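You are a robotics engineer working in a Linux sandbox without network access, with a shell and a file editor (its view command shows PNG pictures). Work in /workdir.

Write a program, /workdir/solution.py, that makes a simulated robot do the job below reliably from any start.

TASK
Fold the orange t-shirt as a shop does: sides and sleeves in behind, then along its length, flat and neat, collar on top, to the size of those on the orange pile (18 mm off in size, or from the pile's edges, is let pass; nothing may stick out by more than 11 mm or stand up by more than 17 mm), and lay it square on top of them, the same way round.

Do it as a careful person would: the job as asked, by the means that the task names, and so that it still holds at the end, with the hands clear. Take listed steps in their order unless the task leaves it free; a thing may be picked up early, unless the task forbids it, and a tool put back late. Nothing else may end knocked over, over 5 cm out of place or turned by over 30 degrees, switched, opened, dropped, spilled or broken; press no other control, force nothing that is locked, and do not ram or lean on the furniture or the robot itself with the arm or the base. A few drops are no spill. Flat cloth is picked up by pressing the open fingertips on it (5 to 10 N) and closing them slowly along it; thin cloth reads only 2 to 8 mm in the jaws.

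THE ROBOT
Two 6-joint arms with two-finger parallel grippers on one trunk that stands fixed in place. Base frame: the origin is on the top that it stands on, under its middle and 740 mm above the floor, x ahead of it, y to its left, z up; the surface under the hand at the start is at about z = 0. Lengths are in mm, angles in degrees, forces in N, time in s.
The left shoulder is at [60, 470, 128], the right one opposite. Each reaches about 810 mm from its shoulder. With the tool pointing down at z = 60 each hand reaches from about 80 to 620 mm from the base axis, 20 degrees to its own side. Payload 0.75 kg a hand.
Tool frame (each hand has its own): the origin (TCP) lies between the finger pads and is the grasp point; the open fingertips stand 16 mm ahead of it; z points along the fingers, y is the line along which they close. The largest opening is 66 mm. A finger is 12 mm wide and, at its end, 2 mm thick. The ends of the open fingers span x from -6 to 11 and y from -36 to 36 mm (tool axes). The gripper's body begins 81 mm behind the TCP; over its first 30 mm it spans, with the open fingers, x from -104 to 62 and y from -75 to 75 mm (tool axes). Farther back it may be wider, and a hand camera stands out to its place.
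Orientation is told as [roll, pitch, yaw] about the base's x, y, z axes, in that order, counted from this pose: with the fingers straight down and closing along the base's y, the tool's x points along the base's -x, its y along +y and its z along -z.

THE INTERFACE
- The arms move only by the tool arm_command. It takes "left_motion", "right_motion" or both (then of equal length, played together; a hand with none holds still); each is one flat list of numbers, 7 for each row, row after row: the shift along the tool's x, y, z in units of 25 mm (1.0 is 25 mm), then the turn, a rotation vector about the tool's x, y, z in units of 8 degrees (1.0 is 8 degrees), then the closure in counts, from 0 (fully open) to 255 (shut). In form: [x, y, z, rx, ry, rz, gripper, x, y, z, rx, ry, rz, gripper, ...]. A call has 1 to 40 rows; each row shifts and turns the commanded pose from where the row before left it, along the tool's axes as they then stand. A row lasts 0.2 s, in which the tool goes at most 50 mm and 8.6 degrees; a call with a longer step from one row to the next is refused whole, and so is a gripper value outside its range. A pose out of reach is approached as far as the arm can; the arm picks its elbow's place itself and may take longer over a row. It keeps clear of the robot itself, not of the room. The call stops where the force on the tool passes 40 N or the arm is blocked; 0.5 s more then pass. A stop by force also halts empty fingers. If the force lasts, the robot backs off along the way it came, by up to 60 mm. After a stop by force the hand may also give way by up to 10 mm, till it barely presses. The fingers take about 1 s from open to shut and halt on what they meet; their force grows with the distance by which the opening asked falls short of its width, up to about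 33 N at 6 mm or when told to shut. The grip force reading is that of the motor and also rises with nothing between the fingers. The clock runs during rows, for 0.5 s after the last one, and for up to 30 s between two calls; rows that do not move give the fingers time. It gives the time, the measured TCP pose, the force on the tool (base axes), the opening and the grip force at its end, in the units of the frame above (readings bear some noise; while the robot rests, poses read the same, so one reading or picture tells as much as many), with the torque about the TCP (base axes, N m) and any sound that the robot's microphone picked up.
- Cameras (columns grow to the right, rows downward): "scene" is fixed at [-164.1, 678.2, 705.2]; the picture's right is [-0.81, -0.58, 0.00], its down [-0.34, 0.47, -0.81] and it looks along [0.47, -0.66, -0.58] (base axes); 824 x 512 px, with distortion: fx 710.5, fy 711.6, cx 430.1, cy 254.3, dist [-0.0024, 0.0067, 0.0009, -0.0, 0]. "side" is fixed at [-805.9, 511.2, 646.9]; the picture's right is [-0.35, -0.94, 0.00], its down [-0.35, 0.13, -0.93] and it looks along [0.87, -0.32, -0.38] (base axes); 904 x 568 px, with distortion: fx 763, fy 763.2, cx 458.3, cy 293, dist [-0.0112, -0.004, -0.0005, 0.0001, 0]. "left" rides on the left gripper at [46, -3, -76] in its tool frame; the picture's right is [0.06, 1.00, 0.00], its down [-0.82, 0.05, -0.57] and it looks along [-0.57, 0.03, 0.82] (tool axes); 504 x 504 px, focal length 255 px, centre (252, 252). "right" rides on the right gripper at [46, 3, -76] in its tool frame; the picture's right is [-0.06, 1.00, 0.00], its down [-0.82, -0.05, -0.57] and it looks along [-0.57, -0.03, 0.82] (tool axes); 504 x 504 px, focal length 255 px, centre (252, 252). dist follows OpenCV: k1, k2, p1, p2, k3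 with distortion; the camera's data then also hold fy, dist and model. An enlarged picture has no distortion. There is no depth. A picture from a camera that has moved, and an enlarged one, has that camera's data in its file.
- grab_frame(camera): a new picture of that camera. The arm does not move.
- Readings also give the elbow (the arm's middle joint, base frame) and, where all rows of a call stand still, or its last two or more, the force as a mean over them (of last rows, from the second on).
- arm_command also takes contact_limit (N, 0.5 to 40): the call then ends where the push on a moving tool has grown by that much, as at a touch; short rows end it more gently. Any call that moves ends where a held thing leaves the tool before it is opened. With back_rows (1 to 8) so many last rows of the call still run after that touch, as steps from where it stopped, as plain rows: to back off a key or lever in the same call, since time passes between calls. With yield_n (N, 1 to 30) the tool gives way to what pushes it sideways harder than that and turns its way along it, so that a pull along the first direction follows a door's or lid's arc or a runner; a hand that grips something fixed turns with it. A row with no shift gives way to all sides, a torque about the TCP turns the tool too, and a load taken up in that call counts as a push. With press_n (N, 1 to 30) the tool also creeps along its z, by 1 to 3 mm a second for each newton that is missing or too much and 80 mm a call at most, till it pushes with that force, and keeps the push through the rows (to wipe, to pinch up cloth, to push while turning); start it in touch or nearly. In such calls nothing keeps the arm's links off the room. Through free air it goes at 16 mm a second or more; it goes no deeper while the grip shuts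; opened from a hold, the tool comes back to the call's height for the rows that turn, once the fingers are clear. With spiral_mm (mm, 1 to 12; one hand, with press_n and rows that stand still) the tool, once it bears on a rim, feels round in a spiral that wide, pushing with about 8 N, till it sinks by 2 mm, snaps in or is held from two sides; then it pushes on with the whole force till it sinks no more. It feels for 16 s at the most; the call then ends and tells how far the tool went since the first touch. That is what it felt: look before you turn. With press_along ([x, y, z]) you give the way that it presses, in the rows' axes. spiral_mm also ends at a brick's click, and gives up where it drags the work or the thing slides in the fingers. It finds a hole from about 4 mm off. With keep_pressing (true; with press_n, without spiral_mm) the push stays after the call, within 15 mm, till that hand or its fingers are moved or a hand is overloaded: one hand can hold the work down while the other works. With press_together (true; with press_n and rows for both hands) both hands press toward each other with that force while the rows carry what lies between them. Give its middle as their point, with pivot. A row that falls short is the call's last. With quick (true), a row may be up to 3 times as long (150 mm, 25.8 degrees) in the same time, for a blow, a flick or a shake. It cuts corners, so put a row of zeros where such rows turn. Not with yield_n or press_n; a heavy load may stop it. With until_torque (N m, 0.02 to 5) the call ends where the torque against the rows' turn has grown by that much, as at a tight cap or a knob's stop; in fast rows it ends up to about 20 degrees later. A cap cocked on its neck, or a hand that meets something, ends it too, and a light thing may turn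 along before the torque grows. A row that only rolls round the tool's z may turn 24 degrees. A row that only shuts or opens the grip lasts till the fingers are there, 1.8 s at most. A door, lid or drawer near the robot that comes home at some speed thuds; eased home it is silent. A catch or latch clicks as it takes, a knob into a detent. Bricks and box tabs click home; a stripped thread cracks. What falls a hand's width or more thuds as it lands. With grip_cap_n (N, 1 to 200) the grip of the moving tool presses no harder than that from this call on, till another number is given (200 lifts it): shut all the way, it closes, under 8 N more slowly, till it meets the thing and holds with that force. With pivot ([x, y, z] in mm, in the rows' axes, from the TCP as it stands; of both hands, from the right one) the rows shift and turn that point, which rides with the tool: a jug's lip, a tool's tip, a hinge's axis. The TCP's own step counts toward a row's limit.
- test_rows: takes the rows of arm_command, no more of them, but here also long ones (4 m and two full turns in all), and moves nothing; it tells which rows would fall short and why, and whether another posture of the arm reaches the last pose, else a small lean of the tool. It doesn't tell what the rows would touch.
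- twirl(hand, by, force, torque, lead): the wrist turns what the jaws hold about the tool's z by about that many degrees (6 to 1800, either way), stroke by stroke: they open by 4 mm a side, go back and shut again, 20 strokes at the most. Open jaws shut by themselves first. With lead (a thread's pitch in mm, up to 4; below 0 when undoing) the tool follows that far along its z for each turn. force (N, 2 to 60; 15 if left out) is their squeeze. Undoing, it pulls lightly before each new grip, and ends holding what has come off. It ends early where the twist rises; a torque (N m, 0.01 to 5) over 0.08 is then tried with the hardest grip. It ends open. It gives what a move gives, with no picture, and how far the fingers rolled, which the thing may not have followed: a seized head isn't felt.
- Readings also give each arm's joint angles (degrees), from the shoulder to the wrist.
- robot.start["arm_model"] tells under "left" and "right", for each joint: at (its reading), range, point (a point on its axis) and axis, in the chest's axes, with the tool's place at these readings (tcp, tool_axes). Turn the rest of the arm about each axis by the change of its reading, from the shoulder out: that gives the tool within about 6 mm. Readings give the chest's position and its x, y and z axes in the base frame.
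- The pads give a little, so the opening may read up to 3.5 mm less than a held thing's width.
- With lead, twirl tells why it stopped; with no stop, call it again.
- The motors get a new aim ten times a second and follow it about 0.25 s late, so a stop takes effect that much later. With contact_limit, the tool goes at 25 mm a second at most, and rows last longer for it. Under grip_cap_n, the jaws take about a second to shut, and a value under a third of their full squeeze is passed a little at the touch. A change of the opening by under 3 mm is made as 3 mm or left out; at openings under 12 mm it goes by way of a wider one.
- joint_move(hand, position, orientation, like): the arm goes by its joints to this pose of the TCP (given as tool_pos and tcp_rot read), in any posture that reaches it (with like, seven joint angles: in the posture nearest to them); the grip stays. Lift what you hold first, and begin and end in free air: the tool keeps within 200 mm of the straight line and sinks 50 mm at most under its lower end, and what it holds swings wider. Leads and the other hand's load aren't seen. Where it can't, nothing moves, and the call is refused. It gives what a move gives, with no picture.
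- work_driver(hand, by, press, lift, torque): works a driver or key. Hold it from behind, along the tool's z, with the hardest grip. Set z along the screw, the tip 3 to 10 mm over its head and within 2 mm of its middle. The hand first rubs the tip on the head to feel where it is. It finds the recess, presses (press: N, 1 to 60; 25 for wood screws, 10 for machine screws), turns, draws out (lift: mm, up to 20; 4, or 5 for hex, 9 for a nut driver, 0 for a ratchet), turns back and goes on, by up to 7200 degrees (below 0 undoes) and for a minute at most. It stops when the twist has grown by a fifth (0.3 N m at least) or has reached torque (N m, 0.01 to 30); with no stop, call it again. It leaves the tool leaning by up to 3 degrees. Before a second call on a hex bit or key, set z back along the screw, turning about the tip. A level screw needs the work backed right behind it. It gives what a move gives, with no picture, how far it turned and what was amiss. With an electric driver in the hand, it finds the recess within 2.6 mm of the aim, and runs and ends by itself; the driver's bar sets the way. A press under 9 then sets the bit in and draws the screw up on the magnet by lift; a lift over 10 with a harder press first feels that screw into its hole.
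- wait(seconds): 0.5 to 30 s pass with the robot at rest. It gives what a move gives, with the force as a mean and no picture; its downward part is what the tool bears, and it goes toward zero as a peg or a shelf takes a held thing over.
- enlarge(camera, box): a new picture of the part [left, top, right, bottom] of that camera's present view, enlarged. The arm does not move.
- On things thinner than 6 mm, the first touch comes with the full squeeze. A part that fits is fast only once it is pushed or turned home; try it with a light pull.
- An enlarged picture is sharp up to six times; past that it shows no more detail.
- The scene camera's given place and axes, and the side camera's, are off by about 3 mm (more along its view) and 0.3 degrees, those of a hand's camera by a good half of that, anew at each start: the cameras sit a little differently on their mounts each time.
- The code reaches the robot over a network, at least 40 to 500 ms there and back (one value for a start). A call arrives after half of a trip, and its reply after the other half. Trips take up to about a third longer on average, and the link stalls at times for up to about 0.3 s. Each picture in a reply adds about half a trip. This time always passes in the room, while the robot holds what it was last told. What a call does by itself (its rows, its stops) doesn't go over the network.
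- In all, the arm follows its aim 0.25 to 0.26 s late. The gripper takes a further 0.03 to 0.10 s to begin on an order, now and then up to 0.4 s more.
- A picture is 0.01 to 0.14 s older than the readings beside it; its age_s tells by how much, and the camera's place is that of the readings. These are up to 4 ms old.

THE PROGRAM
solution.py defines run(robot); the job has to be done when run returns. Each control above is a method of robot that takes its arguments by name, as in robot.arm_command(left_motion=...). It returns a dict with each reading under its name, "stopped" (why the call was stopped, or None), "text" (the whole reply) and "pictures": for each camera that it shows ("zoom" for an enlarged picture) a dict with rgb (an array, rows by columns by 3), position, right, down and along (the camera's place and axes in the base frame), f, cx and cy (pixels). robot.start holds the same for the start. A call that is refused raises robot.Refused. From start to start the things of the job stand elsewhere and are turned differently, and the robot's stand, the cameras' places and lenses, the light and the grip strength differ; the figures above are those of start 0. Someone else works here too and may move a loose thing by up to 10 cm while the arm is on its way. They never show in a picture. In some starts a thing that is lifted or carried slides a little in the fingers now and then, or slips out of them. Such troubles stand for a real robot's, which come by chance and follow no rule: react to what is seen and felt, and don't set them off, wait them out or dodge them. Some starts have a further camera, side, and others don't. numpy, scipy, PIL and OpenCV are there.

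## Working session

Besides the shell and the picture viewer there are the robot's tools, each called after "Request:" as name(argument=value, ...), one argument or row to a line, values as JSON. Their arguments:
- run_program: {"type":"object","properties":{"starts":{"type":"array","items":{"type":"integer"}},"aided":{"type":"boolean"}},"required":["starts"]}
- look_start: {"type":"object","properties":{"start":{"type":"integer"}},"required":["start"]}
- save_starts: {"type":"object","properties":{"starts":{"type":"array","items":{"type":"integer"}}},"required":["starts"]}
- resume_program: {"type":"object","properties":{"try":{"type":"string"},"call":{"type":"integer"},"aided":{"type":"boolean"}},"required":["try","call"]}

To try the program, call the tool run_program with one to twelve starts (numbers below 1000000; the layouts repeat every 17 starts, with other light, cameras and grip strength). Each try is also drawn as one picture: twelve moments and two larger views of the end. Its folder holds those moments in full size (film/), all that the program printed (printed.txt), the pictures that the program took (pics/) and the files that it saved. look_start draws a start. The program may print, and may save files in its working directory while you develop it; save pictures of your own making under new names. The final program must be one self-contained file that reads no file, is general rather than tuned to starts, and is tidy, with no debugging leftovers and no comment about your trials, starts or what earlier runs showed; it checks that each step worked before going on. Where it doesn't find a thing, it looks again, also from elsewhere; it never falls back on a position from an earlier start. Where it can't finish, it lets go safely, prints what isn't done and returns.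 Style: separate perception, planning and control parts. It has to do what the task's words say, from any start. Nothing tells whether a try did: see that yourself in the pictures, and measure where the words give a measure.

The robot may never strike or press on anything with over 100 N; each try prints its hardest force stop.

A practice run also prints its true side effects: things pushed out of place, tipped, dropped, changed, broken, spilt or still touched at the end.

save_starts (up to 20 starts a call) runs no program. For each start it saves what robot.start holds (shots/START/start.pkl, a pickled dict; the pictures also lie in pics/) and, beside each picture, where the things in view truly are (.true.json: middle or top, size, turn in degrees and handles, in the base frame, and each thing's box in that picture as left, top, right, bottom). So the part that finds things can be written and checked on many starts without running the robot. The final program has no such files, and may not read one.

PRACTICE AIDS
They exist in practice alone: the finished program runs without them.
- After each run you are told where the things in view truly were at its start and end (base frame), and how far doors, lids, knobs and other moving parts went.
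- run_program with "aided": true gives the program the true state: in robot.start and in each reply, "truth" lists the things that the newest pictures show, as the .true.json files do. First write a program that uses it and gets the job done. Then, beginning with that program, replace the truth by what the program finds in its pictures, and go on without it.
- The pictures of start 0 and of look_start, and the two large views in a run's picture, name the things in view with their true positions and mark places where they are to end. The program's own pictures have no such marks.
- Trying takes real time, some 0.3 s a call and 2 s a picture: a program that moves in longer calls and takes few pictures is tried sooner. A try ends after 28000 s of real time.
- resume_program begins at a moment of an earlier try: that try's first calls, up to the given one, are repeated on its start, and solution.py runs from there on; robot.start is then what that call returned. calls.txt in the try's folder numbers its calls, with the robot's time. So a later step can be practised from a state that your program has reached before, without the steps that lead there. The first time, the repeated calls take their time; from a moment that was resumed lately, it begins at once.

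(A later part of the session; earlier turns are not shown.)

```bash
cd /workdir; cat src/55_site.py src/57_moves.py
```

```text
# =============================================================================
# Planning: where to lay the cloth
# =============================================================================

MIDDLE = np.array([330.0, 0.0])              # of the table that both hands reach


class Reach:
    """How hard a place is for a hand: about the lean in degrees that it takes at the table, over 60 if it's too far."""
    HEIGHTS = np.arange(10.0, 611.0, 120.0)
    CLOSING_STEP = 15.0

    def __init__(self):
        self.grid = Grid((-200.0, -700.0), (900.0, 700.0), 20.0)
        self.strain = np.array([self._layer(z) for z in self.HEIGHTS])
        self.pinching = np.array([self._pinch_layer(closing) for closing in np.arange(0.0, 180.0, self.CLOSING_STEP)])

    def _pinch_layer(self, closing):
        lean, spin = (part.ravel() for part in np.meshgrid(np.arange(-52.5, 53.0, 7.5), [closing - 90.0, closing + 90.0]))
        points, cost = at_height(self.grid.points(), 0.0), np.full(self.grid.shape, np.inf)
        near = (norm(points - SHOULDER["left"]) < 800) & (points[..., 0] > 0)
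        cost[near] = pinch_cost("left", points[near][:, None], spin, lean).min(1)
        return np.minimum(cost, 60.0 + 0.3 * ndimage.distance_transform_edt(np.isinf(cost)) * self.grid.step)

    def pinch(self, hand, points, closing, leeway):
        """The cost of pinches at these points that close along these bearings, give or take `leeway`."""
        column, row = np.moveaxis(self.grid.to_pixels(points[..., :2] * [1, SIDE[hand]]), -1, 0)
        costs = []
        for off in np.arange(-leeway, leeway + 1.0, self.CLOSING_STEP):
            layer = np.round(SIDE[hand] * (closing + off) / self.CLOSING_STEP) % len(self.pinching)
            costs.append(ndimage.map_coordinates(self.pinching, [layer, row, column], order=1, mode="nearest") + (off / 30.0) ** 2)
        return np.min(costs, 0)

    def _layer(self, z):
        tips = at_height(self.grid.points(), z)
        outward = bearing(tips - SHOULDER["left"])
        most = np.interp(z, [10.0, 250.0, 450.0], [60.0, 95.0, 115.0])
        strain = np.full(self.grid.shape, np.nan)
        for lean, aside in itertools.product(np.linspace(0.0, most, 13), (0, -35, 35, -70, 70, 180)):
            todo = np.isnan(strain) & (norm(tips - SHOULDER["left"]) < 830)
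            axes = leaned(heading(outward[todo] + aside) * lean, outward[todo])
            tcp = tips[todo] - TIP * axes[..., 2]
            able = joint_slack(inverse("left", tcp, axes) * [1, 1, 1, 1, 1, 0]) > 1.5
            able[able] = clearance(tcp[able], axes[able]) > 6
            strain[todo] = np.where(able, lean * 60.0 / most, np.nan)
        beyond = ndimage.distance_transform_edt(np.isnan(strain)) * self.grid.step
        return np.where(np.isnan(strain), 58.0 + 0.5 * beyond, strain)

    def __call__(self, hand, points):
        column, row = np.moveaxis(self.grid.to_pixels(points[..., :2] * [1, SIDE[hand]]), -1, 0)
        level = (points[..., 2] - self.HEIGHTS[0]) / (self.HEIGHTS[1] - self.HEIGHTS[0])
        return ndimage.map_coordinates(self.strain, [level, row, column], order=1, mode="nearest")


def crossed_arms(line):
    """A cost for the bearing from the right hand to the left one."""
    return (np.maximum(np.abs(wrap(line - 90.0)) - 70.0, 0) / 15.0) ** 2


class Placements:
    """Many ways to lay a frame on the table, to be costed all at once."""

    def __init__(self, reach, centres, angles):
        self.reach = reach
        self.centre, self.angle = np.repeat(centres, len(angles), 0), np.tile(angles, len(centres))
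        self.ahead = heading(self.angle)

    def points(self, local):
        """Points given as (along, across, height), for every placement."""
        along, across, height = np.asarray(local, float).T
        flat = self.centre[:, None] + along[:, None] * self.ahead[:, None] + across[:, None] * left_of(self.ahead)[:, None]
        return at_height(flat, height)

    def best(self, cost):
        index = cost.argmin()
        return shirt_frame(self.centre[index], self.angle[index]), cost[index]

    def nearest(self, frame):
        return (norm(self.centre - frame.centre) + 200.0 * norm(self.ahead - frame.ahead)).argmin()

    def strain(self, hand, local):
        """The cost of reaching all of these points."""
        need = self.reach(hand, self.points(local)).max(1)
        return (need / 40.0) ** 4 + (np.maximum(need - 52.0, 0) / 3.0) ** 2

    def crossing(self, hand, grips):
        """The cost of crossed arms when `hand` has the first of two grips."""
        return crossed_arms(self.angle + bearing(SIDE[hand] * (grips[0] - grips[1])))

    def drawing(self, hand, grips, way, depth, floor=0.0):
        """The cost of drawing out cloth along `way` that `hand` holds at the first grip, the other hand at the second."""
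        return self.crossing(hand, grips) + sum(
            self.strain(who, [(*(grip - way * part * depth), floor + 20 + part * depth) for part in (0, 0.5, 1)]) / 2
            for who, grip in zip((hand, OTHER[hand]), grips))


PUSH_HEIGHT, PUSH_GAP = 9.0, 30.0            # the fingertips come down to this height, this far from the pile's side
PUSH_LEANS = np.arange(16.0, 53.0, 6.0)      # the fingers point under the pile, so that they touch its lowest shirt alone
PILE_GYRATION = 86.0                         # the mean lever of the friction under the pile


class Push(NamedTuple):
    """A push on a side of the pile, or with a corner between the open fingers; all is in the pile's axes."""
    way: np.ndarray                          # where the pile goes
    facing: np.ndarray                       # where the fingers point
    touch: np.ndarray                        # where the middle between the fingertips is


PUSH_STEPS = [np.array(step) for step in itertools.product((-1, 0, 1), repeat=2) if any(step)]
PUSHES = [Push(unit(step * PILE_SIZE), unit(step), -step * PILE_SIZE / 2 + unit(step) * (25.0 if all(step) else -6.0))
          for step in PUSH_STEPS]


def pushing_costs(hand, flip, tips, facings):
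    """The hand's spins for pushing at these places, either way round, and the cost of each lean there."""
    spins = np.broadcast_to(facings + 90.0 * (1 - flip), len(tips))
    leans, spread = np.meshgrid(PUSH_LEANS, spins)
    costs = pinch_cost(hand, at_height(tips, 0.0)[:, None], spread, flip * leans)
    return spins, costs - (leans / 25.0) ** 2 + ((leans - 27.0) / 20.0) ** 2


class WayHome:
    """For every place of the pile, about how many pushes it takes from there to where the pile belongs."""
    CELLS = 30

    def __init__(self, site, home):
        self.site, self.home, self.step = site, home, PILE_SIZE / 16.0
        cells = np.stack(np.mgrid[-self.CELLS:self.CELLS + 1, -self.CELLS:self.CELLS + 1], -1)
        centres = home.point(*np.moveaxis(cells * self.step, -1, 0))
        free = ~self.cramped(centres) & (norm(centres - MIDDLE) < 560.0)
        ables = []
        for push in PUSHES:
            tips, facing = centres[free] + push.touch @ home.axes(), bearing(push.facing @ home.axes())
            able = free.copy()
            able[free] = np.min([pushing_costs(hand, flip, tips, facing)[1] for hand in HANDS for flip in (1, -1)], (0, 2)) < 3.0
            ables.append(able & ndimage.shift(able, 2 * np.sign(push.way), order=0))
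        self.pushes = np.minimum((norm(cells * self.step) / 30.0) ** 2, 30.0)
        for _, (step, able) in itertools.product(range(4), zip(PUSH_STEPS, ables)):
            reached = self.pushes
            for _ in range(self.CELLS):
                reached = np.where(able, ndimage.shift(reached, -step, order=0, cval=99.0) + 0.015, 99.0)
                self.pushes = np.minimum(self.pushes, reached + 1.0)

    def cramped(self, centres):
        """Whether the pile would meet the robot's stand or overhang the table at these places."""
        rim = self.home.covering(25.0) - self.home.centre
        room = [np.minimum(self.site.grid.sample(self.site.to_stand, places) - 8.0, self.site.grid.sample(self.site.to_edge, places) + 25.0).min(-1)
                for places in (centres[..., None, :] + rim, self.home.centre + rim)]
        return room[0] < min(room[1] - 3.0, 0.0)

    def effort(self, centres):
        cells = self.home.local(centres).reshape(-1, 2) / self.step + self.CELLS
        return ndimage.map_coordinates(self.pushes, cells.T, order=1, mode="nearest").reshape(np.shape(centres)[:-1])


class Site:
    """The free part of the table, and the best places on it for each job."""

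    def __init__(self, table, pile, reach):
        self.table, self.pile, self.reach = table, pile, reach
        self.grid = Grid((-400.0, -800.0), (1100.0, 800.0), 10.0)
        points = self.grid.points()
        self.to_edge = depth_inside(table, points)
        self.to_stand = np.min([norm(points) - 48.0] + [norm(points - SHOULDER[hand][:2]) - 110.0 for hand in HANDS], 0)
        self.to_things = np.minimum(self.to_stand, -depth_inside(pile.corners(), points))
        self.placements = Placements(reach, np.mgrid[130:620:16.0, -320:321:16.0].reshape(2, -1).T, np.arange(0.0, 360.0, 7.5))
        self.on_left = "left" if pile.ahead[0] > 0 else "right"      # the hand that has the shirt's left over the pile

    def above(self, place, gap):
        """The point this far above whatever lies at a place."""
        on_pile = depth_inside(self.pile.corners(30.0), place) > 0
        return at_height(place, gap + on_pile * (PILE_HEIGHT + 6.0))

    def crowding(self, points, from_things, from_edge):
        """A cost for points that are nearer than this to things or to the table's edge."""
        near = np.maximum(from_things - self.grid.sample(self.to_things, points), 0).max(-1)
        over = np.maximum(from_edge - self.grid.sample(self.to_edge, points), 0).max(-1)
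        return (near / 15.0) ** 2 + (over / 15.0) ** 2

    def cloth_cost(self, along=(-np.inf, np.inf), across=(-np.inf, np.inf), from_things=18.0):
        """The cost of crowding the part of the flat shirt that lies within these limits."""
        cloth = np.vstack([PATTERN.points[::10], PATTERN_POLYGON, 0.7 * PATTERN.points[::16], 0.3 * PATTERN.points[::48]])
        cloth = np.clip(cloth, *np.array([along, across]).T)
        return self.crowding(self.placements.points(at_height(cloth, 0.0)), from_things, -5.0)

    @cache
    def taking_cost(self, hold, hand):
        """How ill each placement suits this hold, with `hand` at its first grip."""
        cost = self.placements.crossing(hand, hold.grips)
        for who, grip in zip((hand, OTHER[hand]), hold.grips):
            points = self.placements.points([at_height(grip, 0.0)])
            cost = cost + self.reach.pinch(who, points[:, 0], self.placements.angle + hold.closing, hold.leeway)
            cost = cost + self.crowding(points, 45.0, 35.0)
        return cost

    @cache
    def laying_cost(self, hold, hand):
        """How ill each placement suits laying the shirt there by this hold, and the steps that follow."""
        cost = self.placements.drawing(hand, hold.grips, hold.way, hold.depth + 20.0)
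        if hold is BY_SLEEVES:
            onward = [self.taking_cost(BY_HEM, who) for who in HANDS]
            return cost + self.cloth_cost(along=(-np.inf, 150.0)) + np.min(onward, 0)
        if hold is BY_HEM:
            onward = [self.taking_cost(side, who) + np.minimum(self.tucking_cost(side, who), self.relaying_cost(side, who))
                      for side in BY_SIDE.values() for who in HANDS]
            return cost + 1.5 * self.cloth_cost(across=(-235.0, 235.0)) + np.min(onward, 0)
        return cost + self.finishing_cost(hold)

    def relaying_cost(self, hold, hand):
        """The cost of folding the first side in by laying the whole shirt elsewhere."""
        return self.laying_cost(hold, hand).min() + V['relay']

    @cache
    def tucking_cost(self, hold, hand):
        """The cost of folding the first side in where the shirt lies."""
        return self.placements.drawing(hand, hold.grips, hold.way, FLAP_DEPTH) + self.finishing_cost(hold)

    @cache
    def finishing_cost(self, first):
        """How ill each placement suits the steps after the fold that this hold makes."""
        side = int(first.way[1])
        second = BY_SIDE[-side]
        tucking = [self.taking_cost(second, hand) + self.placements.drawing(hand, second.grips, second.way, FLAP_DEPTH) for hand in HANDS]
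        across = sorted((side * PACKET_WIDTH / 2, -side * 235.0))
        return 2.0 * self.cloth_cost(across=across) + np.min(tucking, 0) + self.strip_cost()

    @cache
    def strip_cost(self):
        """How ill each placement suits the last fold, with the pile moved beside it."""
        places = self.placements
        cost = self.taking_cost(BY_WAIST, self.on_left) + 2.0 * self.cloth_cost(across=(-PACKET_WIDTH / 2, PACKET_WIDTH / 2))
        cost = cost + places.drawing(self.on_left, BY_WAIST.grips, BY_WAIST.way / 2, BY_WAIST.depth)
        cost = cost + (wrap(places.angle - bearing(self.pile.ahead)) / 60.0) ** 2
        good = np.argsort(cost)[:2500]
        strips = Box(places.centre[good, None], places.ahead[good, None], SHIRT_LENGTH + 20.0, PACKET_WIDTH + 20.0)
        staging = np.full(len(cost), 200.0)
        staging[good] = self.staging_costs(strips).min(1)
        return cost + staging

    @cache
    def stagings(self):
        """The best places for the pile to have the shirt laid on it with both hands: middles and costs."""
        pile = self.pile
        shifts = np.mgrid[-420:421:15.0, -420:421:15.0].reshape(2, -1).T
        places = Placements(self.reach, pile.point(*shifts.T), [bearing(pile.ahead)])
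        grips = pair(-PACKET_LENGTH / 2 + 15.0, BY_WAIST.grips[0, 1])
        cost = 2.0 * places.drawing(self.on_left, grips, BY_WAIST.way, BY_WAIST.depth + 30.0, PILE_HEIGHT)
        cost += norm(shifts) / 150.0 + (norm(shifts) > 0) + np.minimum(WayHome(self, pile).effort(places.centre), V['push_cap'])
        rim = places.points(at_height(pile.local(pile.covering()), 0.0))[..., :2]
        room = np.minimum(self.grid.sample(self.to_stand, rim) - 15.0, self.grid.sample(self.to_edge, rim) - 10.0).min(1)
        cost += (np.minimum(room - min(room[norm(shifts).argmin()], 0.0), 0.0) / 8.0) ** 2
        best = np.argsort(cost)[:300]
        return places.centre[best], cost[best]

    def staging_costs(self, strip):
        """The costs of those places when the pile has to get there past a strip."""
        centres, cost = self.stagings()
        room = np.min([strip.gap(replace(self.pile, centre=centres + part * (self.pile.centre - centres))) for part in (0, 0.3, 0.6)], 0)
        return cost + (np.maximum(20.0 - room, 0) / 6.0) ** 2

    def staging(self, strip):
        return replace(self.pile, centre=self.stagings()[0][self.staging_costs(strip).argmin()])

    def grasp_cost(self, grasp, hand):
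        cost = sum(pinch.cost(who) for who, pinch in grasp.pinches(hand).items())
        return cost + crossed_arms(bearing(SIDE[hand] * (grasp.points[0] - grasp.points[1]))) + self.crowding(grasp.points, 25.0, 15.0)

    def for_shaking_out(self, span, depth=350.0):
        """Where to lay cloth held at two far corners: their middle and the way to draw it."""
        places, half = self.placements, span / 2
        cloth = [(0, across, 0) for across in np.linspace(-half, half, 7)]
        cloth += [(-part * depth, across * half, 0) for part in (0.35, 0.7, 1.0) for across in np.linspace(-1, 1, 5) * (1.05 - 0.45 * part)]
        cost = self.crowding(places.points(cloth), 10.0, 0.0) / 4
        cost += self.crowding(places.points([(-0.85 * depth, across, 0) for across in (-170, 0, 170)]), 40.0, 35.0) / 2
        cost += np.min([places.strain(hand, [(-10, half, 10), (-300, 130, 10)]) + places.strain(OTHER[hand], [(-10, -half, 10), (-300, -130, 10)])
                        + places.drawing(hand, pair(0.0, half), np.array([1.0, 0.0]), depth) for hand in HANDS], 0)
        return places.best(cost)[0]

    def for_drawing_out(self, hand, length=560.0):
        """Where to draw out cloth that hangs from one hand: the place of its tail and the way to go."""
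        places, run = self.placements, length - 70.0
        cost = places.strain(hand, [(0, 0, length + 30), (run / 2, 0, length / 2), (run, 0, 80)]) / 2
        cost += places.strain(OTHER[hand], [(-20, 0, 10), (60, 60, 10), (60, -60, 10), (140, 0, 10)]) * 3
        cost += self.crowding(places.points([(along, 0, 0) for along in (0, 80, 160)]), 110.0, 100.0) / 6
        cost += self.crowding(places.points([(along, 0, 0) for along in np.linspace(200, run, 5)]), 50.0, 60.0) / 40
        cost += 2.0 * (1 - SIDE[hand] * places.ahead[:, 1]) ** 2
        return places.best(cost)[0]


# =============================================================================
# Planning: whole moves
# =============================================================================

def end_lean(way, degrees, count, over=7):
    """The tilts wished for along a route at whose end the fingers point back along the cloth."""
    return -np.outer(ease((np.arange(count) - (count - 1.0 - over)) / (over - 1.0)), degrees * way)


def plan_lay(grasp, hand, middle, ahead, kind, floor=0.0, peels=(None,)):
    """Paths that take the shirt up and draw it out till the hands are either side of `middle`; None if the arms can't."""
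    hold, axes = grasp.hold, np.array([ahead, left_of(ahead)])
    span, line = norm(grasp.points[0] - grasp.points[1]), hold.grips[0] - hold.grips[1]
    arm = unit(line) @ axes * (span / 2 + V[kind + '_taut'] + (hold is BY_HEM) * np.clip(norm(line) - span, 0.0, 16.0) / 2)
    ends = {hand: at_height(middle + arm, floor + V[kind + '_z']), OTHER[hand]: at_height(middle - arm, floor + V[kind + '_z'])}
    for run_up, peel in itertools.product((V[kind + '_run'], 15.0), peels):
        routes, turns = laying_routes(grasp.tips(hand), ends, hold.way @ axes, hold.depth, run_up, floor, peel)
        paths, cost = plan_pinch_and_carry(grasp.pinches(hand), routes, turns, end_lean(hold.way @ axes, V[kind + '_lean'], len(turns)))
        trace("lay plan", kind, run_up, cost, turns[-1])
        if cost < AWKWARD:
            return paths
    return None


def plan_lay_in_frame(grasp, hand, goal):
    kind = 'sleeve' if grasp.hold is BY_SLEEVES else 'hem' if grasp.hold is BY_HEM else 'side'
    return plan_lay(grasp, hand, goal.point(*grasp.hold.grips.mean(0) - 6.0 * grasp.hold.way), goal.ahead, kind)


def plan_tuck(grasp, hand, strip):
    """Paths that fold a side in where the shirt lies; None if the arms can't."""
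    way = grasp.hold.way @ strip.axes()
    routes = tucking_routes(grasp.tips(hand), way)
    paths, cost = plan_pinch_and_carry(grasp.pinches(hand), routes, 0.0, end_lean(way, V['side_lean'], len(routes[hand])))
    trace("tuck plan", cost)
    return paths if cost < AWKWARD else None


def plan_stacking(grasp, hand, strip, pile):
    """Paths that lift the strip by its waist and lay it, doubled, on the pile; None if the arms can't."""
    middle = pile.point(-PACKET_LENGTH / 2 + V['waist_end'], 0.0)
    peels = [part * BY_WAIST.depth * strip.ahead for part in (V['peel'], 0.4, 0.0)]
    return plan_lay(grasp, hand, middle, pile.ahead, 'waist', PILE_HEIGHT, peels)


def sliding_path(tips, spins, leans):
    axes = leaned(heading(spins) * leans[:, None], spins)
    return Path(tips - TIP * axes[..., 2], axes)


def plan_drag(pile, goal, height, count=13):
    """The hand and the path that slide the pile to the goal under the open fingertips; None if there is no way."""
    shift, leans, best = goal.centre - pile.centre, np.arange(-45.0, 46.0, 3.75), (np.inf,)
    for hand, grip, spin in itertools.product(HANDS, np.mgrid[-70:71:35.0, -60:61:30.0].reshape(2, -1).T, np.arange(0.0, 360.0, 22.5)):
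        tips = at_height(np.linspace(0.0, shift, count) + pile.point(*grip), height)
        costs = pinch_cost(hand, tips[:, None], np.full((count, len(leans)), spin), np.tile(leans, (count, 1)))
        lead = grip @ pile.axes() - 25.0 * unit(shift)
        cost = costs.min(1).max() + (dot(lead, unit(shift)) / 50.0) ** 2 + (dot(lead, left_of(unit(shift))) / 25.0) ** 2
        if cost < best[0]:
            lean = ndimage.gaussian_filter1d(leans[costs.argmin(1)], 1.0, mode="nearest")
            best = cost, hand, sliding_path(tips, np.full(count, spin), lean)
    trace("drag plan", best[0], pile.local(goal.centre))
    return best[1:] or None


def pushing_track(pile, push, run, twist, count=25):
    """For a push that moves and turns the pile by so much: the fingertips' places and bearings, and the pile's places."""
    way, facing, touch = (vector @ pile.axes() for vector in push)
    touch = touch - left_of(way) * np.clip(PILE_GYRATION ** 2 * np.radians(twist) / run, -45.0, 45.0)
    share = np.r_[0.0, np.linspace(0.0, 1.0, count)]
    centres = pile.centre + np.outer(share, run * way)
    tips = centres + turn(2, share * twist)[:, :2, :2] @ touch
    tips[0] -= PUSH_GAP * facing
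    return tips, bearing(facing) + share * twist, centres


def plan_push(way_home, pile):
    """The hand and the path of the best push towards home, and where it leaves the pile; None if no push helps."""
    best = (way_home.effort(pile.centre) - 0.3,)
    for push, run in itertools.product(PUSHES, np.arange(15.0, 400.0, 7.5)):
        rest = way_home.effort(pile.centre + run * push.way @ pile.axes()) + run / 1000.0
        if rest >= best[0]:
            continue
        twist = np.clip(way_home.home.offset_from(pile)[1], -0.25 * run, 0.25 * run) * (0.0 in push.way)
        tips, facings, centres = pushing_track(pile, push, run, twist)
        if way_home.cramped(centres[3:]).any():
            continue
        for hand, flip in itertools.product(HANDS, (1, -1)):
            spins, costs = pushing_costs(hand, flip, tips, facings)
            if costs.min(1).max() < 5.0 and rest + costs.min(1).max() / 10.0 < best[0]:
                leans = flip * ndimage.gaussian_filter1d(PUSH_LEANS[costs.argmin(1)], 1.5, mode="nearest")
                best = rest + costs.min(1).max() / 10.0, hand, sliding_path(at_height(tips, PUSH_HEIGHT), spins, leans), centres[-1]
    trace("push plan", way_home.effort(pile.centre), best[0], *best[1:2], pile.local(way_home.home.centre), *[pile.local(c) for c in best[3:]])
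    return best[1:] or None
```

```bash
cd /workdir; cat src/70_rig.py src/75_skills.py
```

```text
# =============================================================================
# Control
# =============================================================================

OPEN, SHUT = 0, 255
FULL_OPENING = 66.0
JOINT_FRICTION = 3.2                         # N; it shows as an upward force on a hand that moves down


def closure_for(opening):
    return int(round(255 * (1 - opening / FULL_OPENING)))


class Rig:
    """The two arms and the cameras, in true (calibrated) coordinates."""

    def __init__(self, robot):
        self.robot = robot
        self.reading = robot.start
        self.calibration = Calibration(robot.start)
        self.aim = {hand: read_pose(robot.start, hand) for hand in HANDS}
        self.closure = {hand: closure_for(min(self.gap(hand), FULL_OPENING)) for hand in HANDS}

    def gap(self, hand):
        return self.reading[hand + "_finger_gap"]

    def pressure(self, hand):
        """The force with which a hand that has come down presses on what is under it."""
        return self.reading[hand + "_wrist_force"][2] - JOINT_FRICTION

    def joints(self, hand):
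        return inverse(hand, *read_pose(self.reading, hand)) + self.calibration.joint_offsets(hand)

    def pose(self, hand):
        return forward(hand, self.joints(hand))

    def target(self, hand):
        """The pose that the hand was last told to take."""
        return forward(hand, inverse(hand, *self.aim[hand]) + self.calibration.joint_offsets(hand))

    def tip(self, hand):
        tcp, axes = self.pose(hand)
        return tcp + TIP * axes[:, 2]

    def look(self, camera):
        return View(camera, self.robot.grab_frame(camera=camera)["pictures"][camera], self.calibration)

    def zoom(self, camera, box):
        reply = self.robot.enlarge(camera=camera, box=[int(edge) for edge in box])
        return View(camera, reply["pictures"]["zoom"], self.calibration)

    def send(self, rows, **options):
        """Play rows (shift, turn and closure for each hand); returns whether all of them were done."""
        motions = {hand + "_motion": np.round(np.asarray(part, float) / [25, 25, 25, 8, 8, 8, 1], 5).ravel().tolist()
                   for hand, part in rows.items()}
        self.reading = self.robot.arm_command(**motions, **options)
        done = not self.reading["stopped"] and "out of reach" not in self.reading["text"]
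        for hand, part in rows.items():
            tcp, axes = self.aim[hand]
            for row in np.asarray(part, float):
                tcp, axes = tcp + axes @ row[:3], axes @ from_rotvec(row[3:6])
            self.closure[hand] = int(part[-1][6])
            self.aim[hand] = (tcp, axes) if done and "press_n" not in options else read_pose(self.reading, hand)
        return done

    def follow(self, paths, speed=45.0, turning=8.0, closure=None, rest=0, **options):
        """Move the hands together along their paths, at most `speed` mm and `turning` degrees a row."""
        count = max(len(path.tcp) for path in paths.values())
        paths = {hand: path.stretched(count) for hand, path in paths.items()}
        effort = np.max([path.effort(speed, turning) for path in paths.values()], 0)
        effort = np.r_[0.0, np.cumsum(effort + 1e-6)]
        steps = np.ones(int(np.ceil(effort[-1] + 0.8 * (effort[-1] > 1.2))))
        steps[[0, -1]] = 0.6
        index = np.interp(np.cumsum(steps) / steps.sum() * effort[-1], effort, np.arange(count))
        rows = {}
        for hand, path in paths.items():
            told = self._as_told(hand, path.at(np.r_[index, [count - 1.0] * rest]))
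            grip = np.full(len(told), (closure or {}).get(hand, self.closure[hand]))
            rows[hand] = np.column_stack([told, grip])
        longest = max(max(norm(part[:, :3]).max() / 50.0, norm(part[:, 3:6]).max() / 8.6) for part in rows.values())
        if longest > 0.995:
            options["quick"] = True
        return all(self.send({hand: part[first:first + 40] for hand, part in rows.items()}, **options)
                   for first in range(0, len(index) + rest, 40))

    def _as_told(self, hand, path):
        """The steps, in the tool's own axes, that make the true hand pass through these poses."""
        joints = nearest_joints(hand, path.tcp, path.axes) - self.calibration.joint_offsets(hand)
        joints = nearest_joints(hand, *forward(hand, joints))
        told = straight_path(self.aim[hand]) + Path(*forward(hand, joints))
        before = np.swapaxes(told.axes[:-1], 1, 2)
        return np.column_stack([np.einsum("nij,nj->ni", before, np.diff(told.tcp, axis=0)),
                                to_rotvec(before @ told.axes[1:])])

    def travel(self, goals, closure=None, rest=0):
        """Move empty hands through the air to these poses, one after the other if they would meet."""
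        paths = {hand: free_path(hand, self.target(hand), goal, floor=110.0) for hand, goal in goals.items()}
        turns = [list(paths)]
        if len(paths) == 2:
            spheres = {hand: arm_spheres(hand, path.tcp, path.axes) for hand, path in paths.items()}
            if arms_gap(*spheres.values())[3:-3].min() < 5.0:
                first = max(paths, key=lambda hand: min(arms_gap(spheres[hand], spheres[OTHER[hand]][0]).min(),
                                                        arms_gap(spheres[hand][-1], spheres[OTHER[hand]]).min()))
                turns = [[first], [OTHER[first]]]
        return all([self.follow({hand: paths[hand] for hand in hands}, speed=70.0, turning=16.0, closure=closure, rest=rest)
                    for hands in turns])

    def shift(self, shifts, **options):
        """Move the hands by these vectors without turning them."""
        paths = {}
        for hand, vector in shifts.items():
            tcp, axes = self.target(hand)
            paths[hand] = straight_path((tcp, axes), (tcp + vector, axes))
        return self.follow(paths, **options)

    def fingers(self, closures, rows=4):
        """Open or shut the fingers over so many rows, in which the hands all but stand still."""
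        steps = np.outer((-1.0) ** np.arange(rows + 1), [0.0, 0.0, 0.6, 0.0, 0.0, 0.0])
        share = np.minimum(np.arange(1, rows + 2) / rows, 1.0)
        return self.send({hand: np.column_stack([steps, np.round(self.closure[hand] + share * (goal - self.closure[hand]))])
                          for hand, goal in closures.items()})


class Handler:
    """What the hands can do with cloth: look at it, pinch it, carry it and let it go."""
    HOVER = 24.0

    def __init__(self, rig):
        self.rig = rig
        self.lookouts = Lookouts(rig.calibration)
        self.holding = set()

    def look_at(self, points, rounds=1, hands=HANDS, used=None):
        """Pictures of these points, from places that differ."""
        rig, seen, views = self.rig, np.zeros(len(points)), []
        used = {hand: [] for hand in hands} if used is None else used
        for _ in range(rounds):
            goals = {}
            for hand in hands:
                joints, seen = self.lookouts.choose(hand, points, seen, rig.joints(hand), used[hand])
                used[hand].append(joints)
                goals[hand] = forward(hand, joints)
            rig.travel(goals, closure={hand: OPEN for hand in hands}, rest=1)
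            views += [rig.look(hand) for hand in hands]
        return views

    def start_of(self, hand):
        """A hand's fingertips, and its tilt and spin, from which its next path begins."""
        tcp, axes = self.rig.target(hand)
        return tcp + TIP * axes[:, 2], tilt_and_spin(axes)

    def aim_error(self, hand, pose):
        return pose[0] + TIP * pose[1][:, 2] - self.rig.tip(hand)

    def press(self, poses, opening, force):
        """Set the open fingertips down on the cloth in these poses, and press with this force."""
        rig = self.rig
        goals = {hand: (tcp + 60.0 * UP, axes) for hand, (tcp, axes) in poses.items()}
        for hand in set(HANDS) - set(poses) - self.holding:
            goals[hand] = parked(hand)
        rig.travel(goals, closure={hand: closure_for(opening) for hand in poses})
        rig.follow({hand: straight_path(rig.target(hand), (tcp + self.HOVER * UP, axes)) for hand, (tcp, axes) in poses.items()},
                   speed=25.0)
        rig.shift({hand: self.aim_error(hand, pose) + pressing_offset(hand, *pose, force) for hand, pose in poses.items()}, speed=12.0)
        for _ in range(3):
            excess = {hand: rig.pressure(hand) - force for hand in poses}
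            amends = {hand: np.clip(excess[hand], -8.0, 12.0) * compliance(hand, poses[hand][0]) * UP
                      for hand in poses if not -2.5 < excess[hand] < 6.0}
            if not amends:
                break
            rig.shift(amends, speed=12.0, rest=1)
        return {hand: rig.pressure(hand) for hand in poses}

    def drag(self, hand, path):
        """Slide the pile along under the open fingertips."""
        self.press({hand: (path.tcp[0], path.axes[0])}, FULL_OPENING, 11.0)
        depth = self.rig.target(hand)[0][2] - path.tcp[0, 2]
        self.rig.follow({hand: Path(path.tcp + depth * UP, path.axes)}, speed=24.0, turning=6.0, press_n=8.0)
        trace("dragged", self.aim_error(hand, (path.tcp[-1], path.axes[-1])), self.rig.pressure(hand))
        self.rig.shift({hand: 60.0 * UP}, speed=25.0)

    def push(self, hand, path):
        """Push the pile along by its foot, with the open fingertips just above the table."""
        rig, start = self.rig, (path.tcp[0], path.axes[0])
        rig.travel({hand: (start[0] + 85.0 * UP, start[1]), OTHER[hand]: parked(OTHER[hand])}, closure={hand: OPEN})
        rig.follow({hand: straight_path(rig.target(hand), (start[0] + 6.0 * UP, start[1]))}, speed=25.0)
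        sag = (self.aim_error(hand, start) + 6.0 * UP) * UP
        rig.follow({hand: straight_path(rig.target(hand)) + Path(path.tcp + sag, path.axes)}, speed=22.0, turning=6.0)
        trace("pushed", sag, self.aim_error(hand, (path.tcp[-1], path.axes[-1])))
        tcp, axes = rig.target(hand)
        back = tcp - 22.0 * unit(axes[:, 2] * [1, 1, 0]) + 10.0 * UP
        rig.follow({hand: straight_path((tcp, axes), (back, axes), (back + 85.0 * UP, axes))}, speed=25.0)

    def pinch(self, poses):
        """Pinch up the cloth in these poses; raises Trouble if a hand stays empty."""
        force = self.press(poses, OPENING, 10.0)
        self.rig.fingers({hand: SHUT for hand in poses})
        self.holding |= set(poses)
        trace("pinched", *[x for h in poses for x in (h, self.aim_error(h, poses[h]), self.rig.gap(h), tilt_and_spin(poses[h][1])[0], force[h])])
        self.check_hold()

    def check_hold(self):
        empty = {hand for hand in self.holding if self.rig.gap(hand) < 0.8}
        if empty:
            raise Trouble("the %s hand holds no cloth" % min(empty))

    def carry(self, paths, speed=40.0):
        done = self.rig.follow(paths, speed=speed)
        self.check_hold()
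        if not done:
            raise Trouble("the arms were stopped on their way")

    def lay(self, paths, kind, way):
        """Pinch the cloth at the start of these paths, carry it along them and let it go at their end."""
        self.pinch({hand: (path.tcp[0], path.axes[0]) for hand, path in paths.items()})
        self.carry(paths, V[kind + '_speed'])
        if kind in ('side', 'waist'):
            self.rig.shift({hand: self.aim_error(hand, (path.tcp[-1], path.axes[-1])) - V[kind + '_sink'] * UP for hand, path in paths.items()},
                           speed=10.0, rest=1)
        trace("placed", *[x for h, p in paths.items() for x in (h, self.rig.tip(h), self.aim_error(h, (p.tcp[-1], p.axes[-1])), tilt_and_spin(p.axes[-1])[0], self.rig.pressure(h))])
        self.let_go(stroke=way * V[kind + '_stroke'], opening=V[kind + '_open'])

    def let_go(self, hands=None, stroke=np.zeros(2), opening=OPENING + 3.0):
        """Open the fingers, draw them off the cloth along a vector, and rise."""
        hands = list(self.holding if hands is None else hands)
        if hands:
            self.rig.fingers({hand: closure_for(opening) for hand in hands}, rows=3)
            self.holding -= set(hands)
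            paths = {}
            for hand in hands:
                tip, (tilt, spin) = self.start_of(hand)
                route = tip + at_height(np.outer([0.0, 0.5, 1.0, 1.0, 1.0], stroke), np.array([0.0, 1.0, 3.0, 35.0, 70.0]))
                paths[hand] = carry_path(hand, route, spin, tilt, wish=tilt)[0]
            self.rig.follow(paths, speed=25.0)

    def put_down(self, place):
        """Lower whatever the hands still hold towards a free place, and let it go."""
        for hand in sorted(self.holding, key=self.rig.gap):
            tip, (tilt, spin) = self.start_of(hand)
            if tip[2] > 110.0 and self.rig.gap(hand) >= 0.8:
                end = at_height(place + [0.0, SIDE[hand] * 110.0], 70.0)
                self.rig.follow({hand: carry_path(hand, np.linspace(tip, end, 15), spin, tilt)[0]}, speed=35.0)
            self.let_go([hand])
            if tip[2] > 110.0:
                self.rig.travel({hand: parked(hand)})


def compliance(hand, place):
    """By how many mm the soft arm gives for each newton with which it presses on this place."""
    return (norm((place - SHOULDER[hand])[:2]) / 570.0) ** 2


def pressing_offset(hand, tcp, axes, force):
    """Where to aim from a place on the table so that the soft arm, which slides outward, presses on that place."""
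    lean = np.sqrt(max(1 - axes[2, 2] ** 2, 0.0))
    touch = 1.6 + lean * (11.0 if axes[2, 0] < 0 else 6.0)
    return at_height(-0.3 * force * unit((tcp - SHOULDER[hand])[:2]), touch - force * compliance(hand, tcp))


def parked(hand):
    """A pose on the hand's own side, out of the other one's way."""
    return np.array([330.0, SIDE[hand] * 450.0, 260.0]), TOOL_DOWN
```

```bash
cd /workdir; cat src/80_job.py; cat dev/e6.py; cat dev/rec.py
```

```text
# =============================================================================
# The job
# =============================================================================

WHOLE_TABLE = at_height(np.mgrid[-20:800:80, -600:601:80].reshape(2, -1).T, 0.0)


class Job:
    """The steps of the job, each checked before the next."""

    def __init__(self, robot):
        self.rig = Rig(robot)
        self.hands = Handler(self.rig)
        self.reach = Reach()
        self.random = np.random.default_rng(1)
        self.pile = self.home = self.site = self.top = None
        self.missed = []                     # places where a pinch caught nothing

    # ----- looking -----

    def survey(self):
        """Calibrate, and find the table, the pile and the shirt."""
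        rig, used, views = self.rig, {hand: [] for hand in HANDS}, []
        fixed = [View(name, picture, rig.calibration) for name, picture in rig.robot.start["pictures"].items() if name not in HANDS]
        for _ in range(3):
            views += self.hands.look_at(WHOLE_TABLE, 3, used=used)
            cloth = cloth_in_view(views)[0]
            if len(cloth) < 100:
                continue
            close = self.hands.look_at(spots_around(cloth, 25.0, 30.0, 35.0), 3, used=used)
            views += close
            agreement = calibrate(rig.calibration, views[-14:] + fixed)
            trace("calib", 100 * agreement); rig.robot.extra['cal'] = rig.calibration.values
            pile = find_pile(views[-12:]) if agreement > 0.5 else None
            if pile is not None:
                self.pile = self.home = pile.regular()
                self.site = Site(find_table(views), self.pile, self.reach)
                self.top = TopView(close, pile=self.pile)
                trace("pile", pile.centre, bearing(pile.ahead), pile.length, pile.width, pile.height); rig.robot.extra['pile'] = vars(self.pile)
                return
        raise Trouble("the shirt and the pile were not found")

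    def inspect(self, places, tag, z=3.0):
        """Look at the shirt, which should be at these places, till all its outline is seen."""
        used = {hand: [] for hand in HANDS}
        views = self.hands.look_at(spots_around(places, 70.0, 0.0, 55.0), 2, used=used)
        for _ in range(3):
            self.top = TopView(views, z=z, pile=self.pile)
            unseen = self.top.unseen_rim(self.pile) if self.top.mask.sum() > 2000 else WHOLE_TABLE
            if len(unseen) < 40:
                break
            views += self.hands.look_at(spots_around(unseen, 130.0), 1, used=used)
        trace("inspect", tag, len(views)); truth(); DEV_zoom(self, tag)
        if self.top.mask.sum() < 2000:
            raise Trouble("the shirt isn't seen")

    def locate_pile(self, near, height=40.0, rounds=2):
        """Look at the pile, which should be near a place; returns it as measured."""
        used, views = {hand: [] for hand in HANDS}, []
        for margin in (150.0, 200.0, 280.0):
            views += self.hands.look_at(spots_around([near], margin, height), rounds, used=used)
            pile = measure_pile(views, near, height)
            if pile is not None:
                self.pile = pile.regular()
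                trace("pileat", pile.centre, bearing(pile.ahead), pile.length, pile.width, pile.height, len(views)); truth()
                return pile
        raise Trouble("the pile isn't seen")

    def recover(self, trouble, places):
        """Put down what is held after a step has failed, and look at the shirt anew."""
        trace("trouble", trouble)
        tips = [self.rig.tip(hand) for hand in self.hands.holding]
        self.missed += [self.rig.tip(hand) for hand in self.hands.holding if self.rig.gap(hand) < 0.8 and self.rig.tip(hand)[2] < 30.0]
        self.hands.put_down(MIDDLE)
        self.inspect(places if all(tip[2] < 60.0 for tip in tips) else spots_around([MIDDLE], 250.0), "trouble")

    def cloth_places(self):
        return self.top.grid.points()[self.top.mask][::150]

    def doubt(self, points):
        """A cost for pinching again where a pinch has caught nothing."""
        return 12.0 * sum(norm(points - place).min() < 35.0 for place in self.missed)

    # ----- spreading -----

    def tip_pinch(self, top, place, pointing):
        closing = bearing(pointing) + 90.0
        return Pinch(fingers_fit(top, place - 14.0 * pointing, closing, OPENING), closing, 90.0)

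    def pinch_alone(self, hand, top, pinch):
        options = pinch.options(hand)
        if not options:
            raise Trouble("the cloth is out of reach")
        _, tilt, spin = (part[0] for part in options[0])
        point = fingers_fit(top, pinch.point[:2], spin + 90.0, OPENING, 24.0)
        axes = leaned(tilt, spin)
        self.hands.pinch({hand: (point - TIP * axes[:, 2], axes)})

    def pinch_a_corner(self):
        """Pinch a corner of the heap that stands well out; returns the hand that has it."""
        outline = Outline.of(self.top)
        sharp, pointing = outline.sharpness()
        score = 0.5 * sharp + norm(outline.points - outline.points.mean(0)) - 1000 * ~outline.real
        options = []
        for k in np.nonzero(score == ndimage.maximum_filter1d(score, 15, mode="wrap"))[0]:
            pinch = self.tip_pinch(self.top, outline.points[k], pointing[k])
            cost = 15 * self.site.crowding(pinch.point[None], 45.0, 25.0) + 10 * self.doubt(pinch.point[None]) + self.random.uniform(0, 25)
            options += [(score[k] - cost - 6 * pinch.cost(hand), hand, pinch) for hand in HANDS]
        _, hand, pinch = max(options, key=lambda option: option[0])
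        self.pinch_alone(hand, self.top, pinch)
        return hand

    def draw_out(self, hand):
        """Let the cloth hang from one hand, draw it out on the table and pinch its far end with the other."""
        line = self.site.for_drawing_out(hand)
        tip, start = self.hands.start_of(hand)
        end = at_height(line.point(490.0, 0.0), 75.0)
        routes, _ = laying_routes({hand: tip}, {hand: end}, line.ahead, 555.0, run_up=-65.0)
        turns = ease(np.linspace(0, 1.6, len(routes[hand]))) * wrap(bearing(end - SHOULDER[hand]) - start[1]) * 0.7
        paths, cost = plan_carry(routes, {hand: start}, turns)
        trace("draw", hand, line.centre, bearing(line.ahead), cost)
        self.hands.carry(paths, speed=48.0)
        other = OTHER[hand]
        views = self.hands.look_at(spots_around(line.point(np.arange(0, 200, 40.0), 0.0), 90.0), hands=[other])
        top = TopView(views, pile=self.pile); trace("tail", len(views)); truth()
        if top.mask.sum() < 500:
            raise Trouble("the cloth's end isn't seen")
        outline = Outline.of(top)
        sharp, pointing = outline.sharpness()
        k = (norm(outline.points - self.rig.tip(hand)[:2]) + 0.15 * sharp - 1000 * ~outline.real).argmax()
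        self.pinch_alone(other, top, self.tip_pinch(top, outline.points[k], pointing[k]))
        return norm(self.rig.tip("left") - self.rig.tip("right"))

    def shake_out(self):
        """Find two far corners of the cloth by letting it hang, and lay it out by them."""
        hand = self.pinch_a_corner()
        span = self.draw_out(hand)
        for count in range(3):
            trace("span", span)
            if span > (V['span0'] if count == 0 else V['span1']):
                break
            self.hands.let_go([hand])
            self.rig.travel({hand: parked(hand)})
            hand = OTHER[hand]
            span = self.draw_out(hand)
        tips, starts = ({hand: self.hands.start_of(hand)[k] for hand in HANDS} for k in (0, 1))
        frame = self.site.for_shaking_out(span)
        across = left_of(frame.ahead) * np.sign(frame.ahead[0]) * (span / 2 + TAUT)
        ends = {hand: self.site.above(frame.centre + SIDE[hand] * across, 10.0) for hand in HANDS}
        routes, turns = laying_routes(tips, ends, frame.ahead, 360.0, 25.0)
        paths, cost = plan_carry(routes, starts, turns)
        trace("shake", span, frame.centre, bearing(frame.ahead), cost)
        self.hands.carry(paths, speed=45.0)
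        self.hands.let_go()
        self.inspect(np.vstack([frame.point(-depth, np.linspace(-1, 1, 9) * (span / 2 - 0.4 * depth)) for depth in (0, 100, 200, 300)]), "shake")

    def lay_out(self, grasps, tried):
        """Lay the shirt out by the best of these grasps that hasn't been tried too often; returns whether one was feasible."""
        options = []
        for grasp, hand in itertools.product(grasps, HANDS):
            goal, cost = self.site.placements.best(self.site.laying_cost(grasp.hold, hand))
            cost += self.site.grasp_cost(grasp, hand) + self.doubt(grasp.points) + 45.0 * (grasp.hold is BY_SLEEVES) + 2.0 * (not grasp.face_up)
            if sum(done.hold is grasp.hold for done in tried) < (3 if grasp.hold is BY_HEM else 2):
                options.append((cost, grasp, hand, goal))
        trace("options", [(round(min(o[0], 999)), o[1].hold is BY_HEM, o[2][0]) for o in options])
        for cost, grasp, hand, goal in sorted(options, key=lambda option: option[0])[:4]:
            paths = plan_lay_in_frame(grasp, hand, goal) if cost < 120.0 else None
            if paths:
                kind = 'hem' if grasp.hold is BY_HEM else 'sleeve'
                trace("lay", kind, hand, grasp.points, goal.centre, bearing(goal.ahead))
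                tried.append(grasp)
                self.hands.lay(paths, kind, grasp.hold.way @ goal.axes())
                self.inspect(goal.point(*np.vstack([PATTERN.points[::10], 0.5 * PATTERN.points[::20]]).T), kind)
                return True
        return False

    # ----- folding -----

    def fold_first_side(self, strip):
        """Fold one side of the flat shirt in behind; returns the strip to expect and that side, or None if the arms can't."""
        site, options = self.site, []
        grasps = [side_grasp(self.top, strip, side, V['first_allow']) for side in (1, -1)]
        for grasp, hand in itertools.product(grasps, HANDS):
            cost = site.grasp_cost(grasp, hand) + self.doubt(grasp.points)
            goal, laying = site.placements.best(site.laying_cost(grasp.hold, hand))
            options.append((cost + laying + V['relay'], grasp, hand, replace(goal, width=strip.width)))
            options.append((cost + site.tucking_cost(grasp.hold, hand)[site.placements.nearest(strip)], grasp, hand, strip))
        trace("first options", [(round(min(o[0], 999)), int(o[1].hold.way[1]), o[2][0], o[3] is strip) for o in options])
        for cost, grasp, hand, goal in sorted(options, key=lambda option: option[0])[:3]:
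            if cost < 80.0:
                paths = plan_tuck(grasp, hand, strip) if goal is strip else plan_lay_in_frame(grasp, hand, goal)
                if paths:
                    trace("first", goal is strip, hand, grasp.hold.way[1], grasp.points, goal.centre, bearing(goal.ahead))
                    self.hands.lay(paths, 'side', grasp.hold.way @ goal.axes())
                    self.inspect(goal.point(*PATTERN.points[::10].T), "first", 6.0)
                    return goal, int(grasp.hold.way[1])
        return None

    def fold_second_side(self, expected, done):
        """Fold the other side in behind, parallel to the first; returns the strip, or None if a fold is amiss."""
        for _ in range(3):
            strip = measure_half_folded(self.top, expected, done, PACKET_WIDTH)
            if strip is None:
                return None
            grasp = side_grasp(self.top, strip, -done, V['second_allow'])
            hands = sorted(HANDS, key=lambda hand: self.site.grasp_cost(grasp, hand))
            paths = plan_tuck(grasp, hands[0], strip) or plan_tuck(grasp, hands[1], strip)
            if paths is None:
                return None
            try:
                trace("second", hands[0], grasp.points, strip.centre, bearing(strip.ahead))
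                self.hands.lay(paths, 'side', grasp.hold.way @ strip.axes())
            except Trouble as trouble:
                self.recover(trouble, strip.point(*PATTERN.points[::10].T))
                continue
            self.inspect(strip.covering(), "strip", 9.0)
            return measure_strip(self.top, strip)
        return None

    def make_strip(self):
        """Spread the shirt and fold both its sides in behind; returns the strip that is left."""
        tried, folds = [], 0
        while self.rig.reading["time_s"] < V['time']:
            try:
                seen = Sighting(self.top, bool(tried) and tried[-1].face_up)
                trace("seen", "collar" * bool(seen.collar), "hem" * bool(seen.hem), seen.hem and seen.hem.width, "up" * seen.face_up, "flat" * seen.flat)
                folded = self.fold_first_side(strip_to_be(seen)) if seen.flat and seen.face_up and folds < 3 else None
                if folded:
                    folds += 1
                    strip = self.fold_second_side(*folded)
                    if strip is not None:
                        return strip
                elif not self.lay_out(spreading_grasps(seen), tried):
                    tried, folds = [], 0
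                    self.shake_out()
            except Trouble as trouble:
                self.recover(trouble, self.cloth_places())
        raise Trouble("the shirt could not be spread and folded")

    # ----- stacking -----

    def fetch_pile(self, strip):
        """Slide the pile to where both hands reach over it."""
        self.locate_pile(self.pile.centre)
        if self.pile.offset_from(self.home)[0] > 45.0:
            self.home = self.pile
        site = Site(self.site.table, self.pile, self.reach)
        goal = site.staging(replace(strip, length=strip.length + 20.0, width=strip.width + 20.0))
        for _ in range(3):
            plan = plan_drag(self.pile, goal, PILE_HEIGHT - 1.0) if self.pile.offset_from(goal)[0] > 25.0 else None
            if plan is None:
                return
            self.hands.drag(*plan)
            self.locate_pile(goal.centre)

    def return_pile(self):
        """Bring the pile back to where it was."""
        way_home = WayHome(self.site, self.home)
        for _ in range(6):
            if self.pile.offset_from(self.home)[0] < 24.0:
                break
            push = plan_push(way_home, self.pile) if V['back'] == 'push' else None
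            drag = None if push else plan_drag(self.pile, self.home, V['drag_z'])
            if push:
                self.hands.push(*push[:2])
            elif drag:
                self.hands.drag(*drag)
            else:
                break
            self.locate_pile(push[2] if push else self.home.centre, LOADED_HEIGHT); DEV_look(self, 'back')
        distance, angle = self.pile.offset_from(self.home)
        trace("home", distance, angle)

    def stack(self, strip):
        """Fold the strip along its length as it is laid on the pile."""
        grasp = waist_grasp(self.top, strip)
        paths = plan_stacking(grasp, self.site.on_left, strip, self.pile)
        if paths is None:
            raise Trouble("the hands can't carry the shirt to the pile")
        trace("stack", grasp.points, strip.centre, bearing(strip.ahead), self.pile.centre, bearing(self.pile.ahead))
        self.hands.lay(paths, 'waist', -self.pile.ahead)
        before = self.pile
        seen = self.locate_pile(self.pile.centre, LOADED_HEIGHT); DEV_look(self, 'stacked')
        trace("stacked", before.local(seen.centre), seen.offset_from(before)[1], seen.length, seen.width, seen.height)

    def run(self):
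        self.survey()
        strip = self.make_strip()
        self.fetch_pile(strip)
        self.stack(strip)
        DEV_more(self)
        self.return_pile()
        self.rig.travel({hand: parked(hand) for hand in HANDS})

BASE=dict(flat_hem=300.,time=340.,span0=505.,span1=472.,clear=30.,relay=3.,disc_tol=45.,stray_tol=25.,width_tol=50.,length_tol=55.,first_allow=7.,second_allow=7.,push_cap=2.,back='drag',drag_z=54.,shoulder_in=17.,hem_in=12.,
          tuck_in=160.,tuck_up=165.,tuck_out=0.,waist=-5.,waist_w=58.,waist_end=15.,peel=0.8,
          sleeve_taut=4.,sleeve_z=12.,sleeve_run=60.,sleeve_lean=0.,sleeve_speed=45.,sleeve_stroke=0.,sleeve_open=36.,
          hem_taut=4.,hem_z=12.,hem_run=60.,hem_lean=30.,hem_speed=45.,hem_stroke=20.,hem_open=30.,
          side_taut=4.,side_z=14.,side_run=45.,side_lean=0.,side_speed=40.,side_stroke=0.,side_open=30.,side_sink=0.,
          waist_taut=2.,waist_z=22.,waist_run=40.,waist_lean=0.,waist_speed=36.,waist_stroke=0.,waist_open=30.,waist_sink=0.)
def DEV_zoom(job,tag,centre=None,half=300.):
    if tag not in('first','strip','stacked','back'): return
    rig=job.rig
    if centre is None: P=job.top.grid.points()[job.top.mask]; centre=(P.min(0)+P.max(0))/2
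    for name,pic in rig.robot.start['pictures'].items():
        if name in HANDS: continue
        v=View(name,pic,rig.calibration); px=v.project(np.vstack([at_height(centre+heading(np.arange(0,360,30.))*half,z) for z in(0.,70.)])); H,W=v.rgb.shape[:2]
        lo,hi=np.maximum(px.min(0),0),np.minimum(px.max(0),[W,H])
        if (hi-lo>40).all():
            try: rig.zoom(name,[*lo,*hi])
            except Exception as e: trace('zoom refused',e)
    trace('zoomed',tag); truth()
def DEV_look(job,tag): DEV_zoom(job,tag,job.pile.centre,185.)
def DEV_more(job): pass
def experiment(rec):
    global trace, truth, V
    trace=rec.note
    def truth():
        for t in rec.truth or []:
            if t['name']=='orange t-shirt': rec.note('truth',np.array(t['own_corners']+[t['neck']]),100*t['lies_open'],t['top_z'])
            elif t['name'].startswith('folded'): rec.note('ptruth',np.array(t['centre']),t['yaw']+90)
    key=round(float(np.sum(np.array(rec.start['pictures']['scene']['position'])*[1,7,31])),1)
    V={**BASE,**VARIANTS.get(key,{})}; trace(VARIANTS.get(key))
    job=Job(rec)
    try: job.run()
    except Trouble as t: trace('gave up',t); print('gave up',t); job.hands.put_down(MIDDLE)

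# ---- development recorder ----
import pickle as _pickle, time as _time, traceback as _tb
class Recorder:
    def __init__(s,robot):
        s._r=robot; s.start=robot.start; s.Refused=robot.Refused; s.log=[('start',{},s._slim(robot.start))]; s.truth=robot.start.get('truth'); s.f=open('trace.txt','w'); s.t=0; s.t0=_time.time(); s.extra={}
    def _slim(s,o):
        o=dict(o); o['pictures']={c:{**p,'rgb':cv2.imencode('.png',p['rgb'])[1].tobytes()} for c,p in o.get('pictures',{}).items()}; return o
    def note(s,*a):
        t=' '.join(str(np.round(x,1).tolist()) if isinstance(x,(np.ndarray,float)) else str(x) for x in a); s.f.write(f'# {t}\n'); s.f.flush(); s.log.append(('note',{},t))
    def __getattr__(s,name):
        def call(**k):
            t=_time.time(); o=getattr(s._r,name)(**k); dt=_time.time()-t
            s.log.append((name,k,s._slim(o))); s.truth=o.get('truth') or s.truth
            n=sum(1 for e in s.log if e[0] not in('note','start'))
            if 'left_tool_pos' in o:
                hs=[h for h in HANDS if h+'_motion' in k] or HANDS
                odd=[l for l in o['text'].split('\n') if not l.startswith(('time_s','left_','right_','chest','left joints','right joints'))]
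                s.f.write(f"{n} {name} rows={len(k.get(hs[0]+'_motion',[]))//7} t={o['time_s']} real={dt:.0f} { {a:b for a,b in k.items() if 'motion' not in a} } "+' '.join(f"{h[0]}:{o[h+'_tool_pos']} F{o[h+'_wrist_force']} g{o[h+'_finger_gap']}" for h in hs)+(f" STOP {o['stopped']}" if o['stopped'] else '')+(' '+str(odd) if odd else '')+'\n')
            else: s.f.write(f"{n} {name} {k} real={dt:.0f}\n")
            s.f.flush(); return o
        return call
    def shirt(s):
        return [t for t in s.truth if t['name']=='orange t-shirt'][0]
    def close(s):
        _pickle.dump((s.log,s.extra),open('log.pkl','wb')); print('real',round(_time.time()-s.t0))
def run(robot):
    rec=Recorder(robot)
    try: experiment(rec)
    except Exception: print(_tb.format_exc()[-900:])
    finally: rec.close()
```

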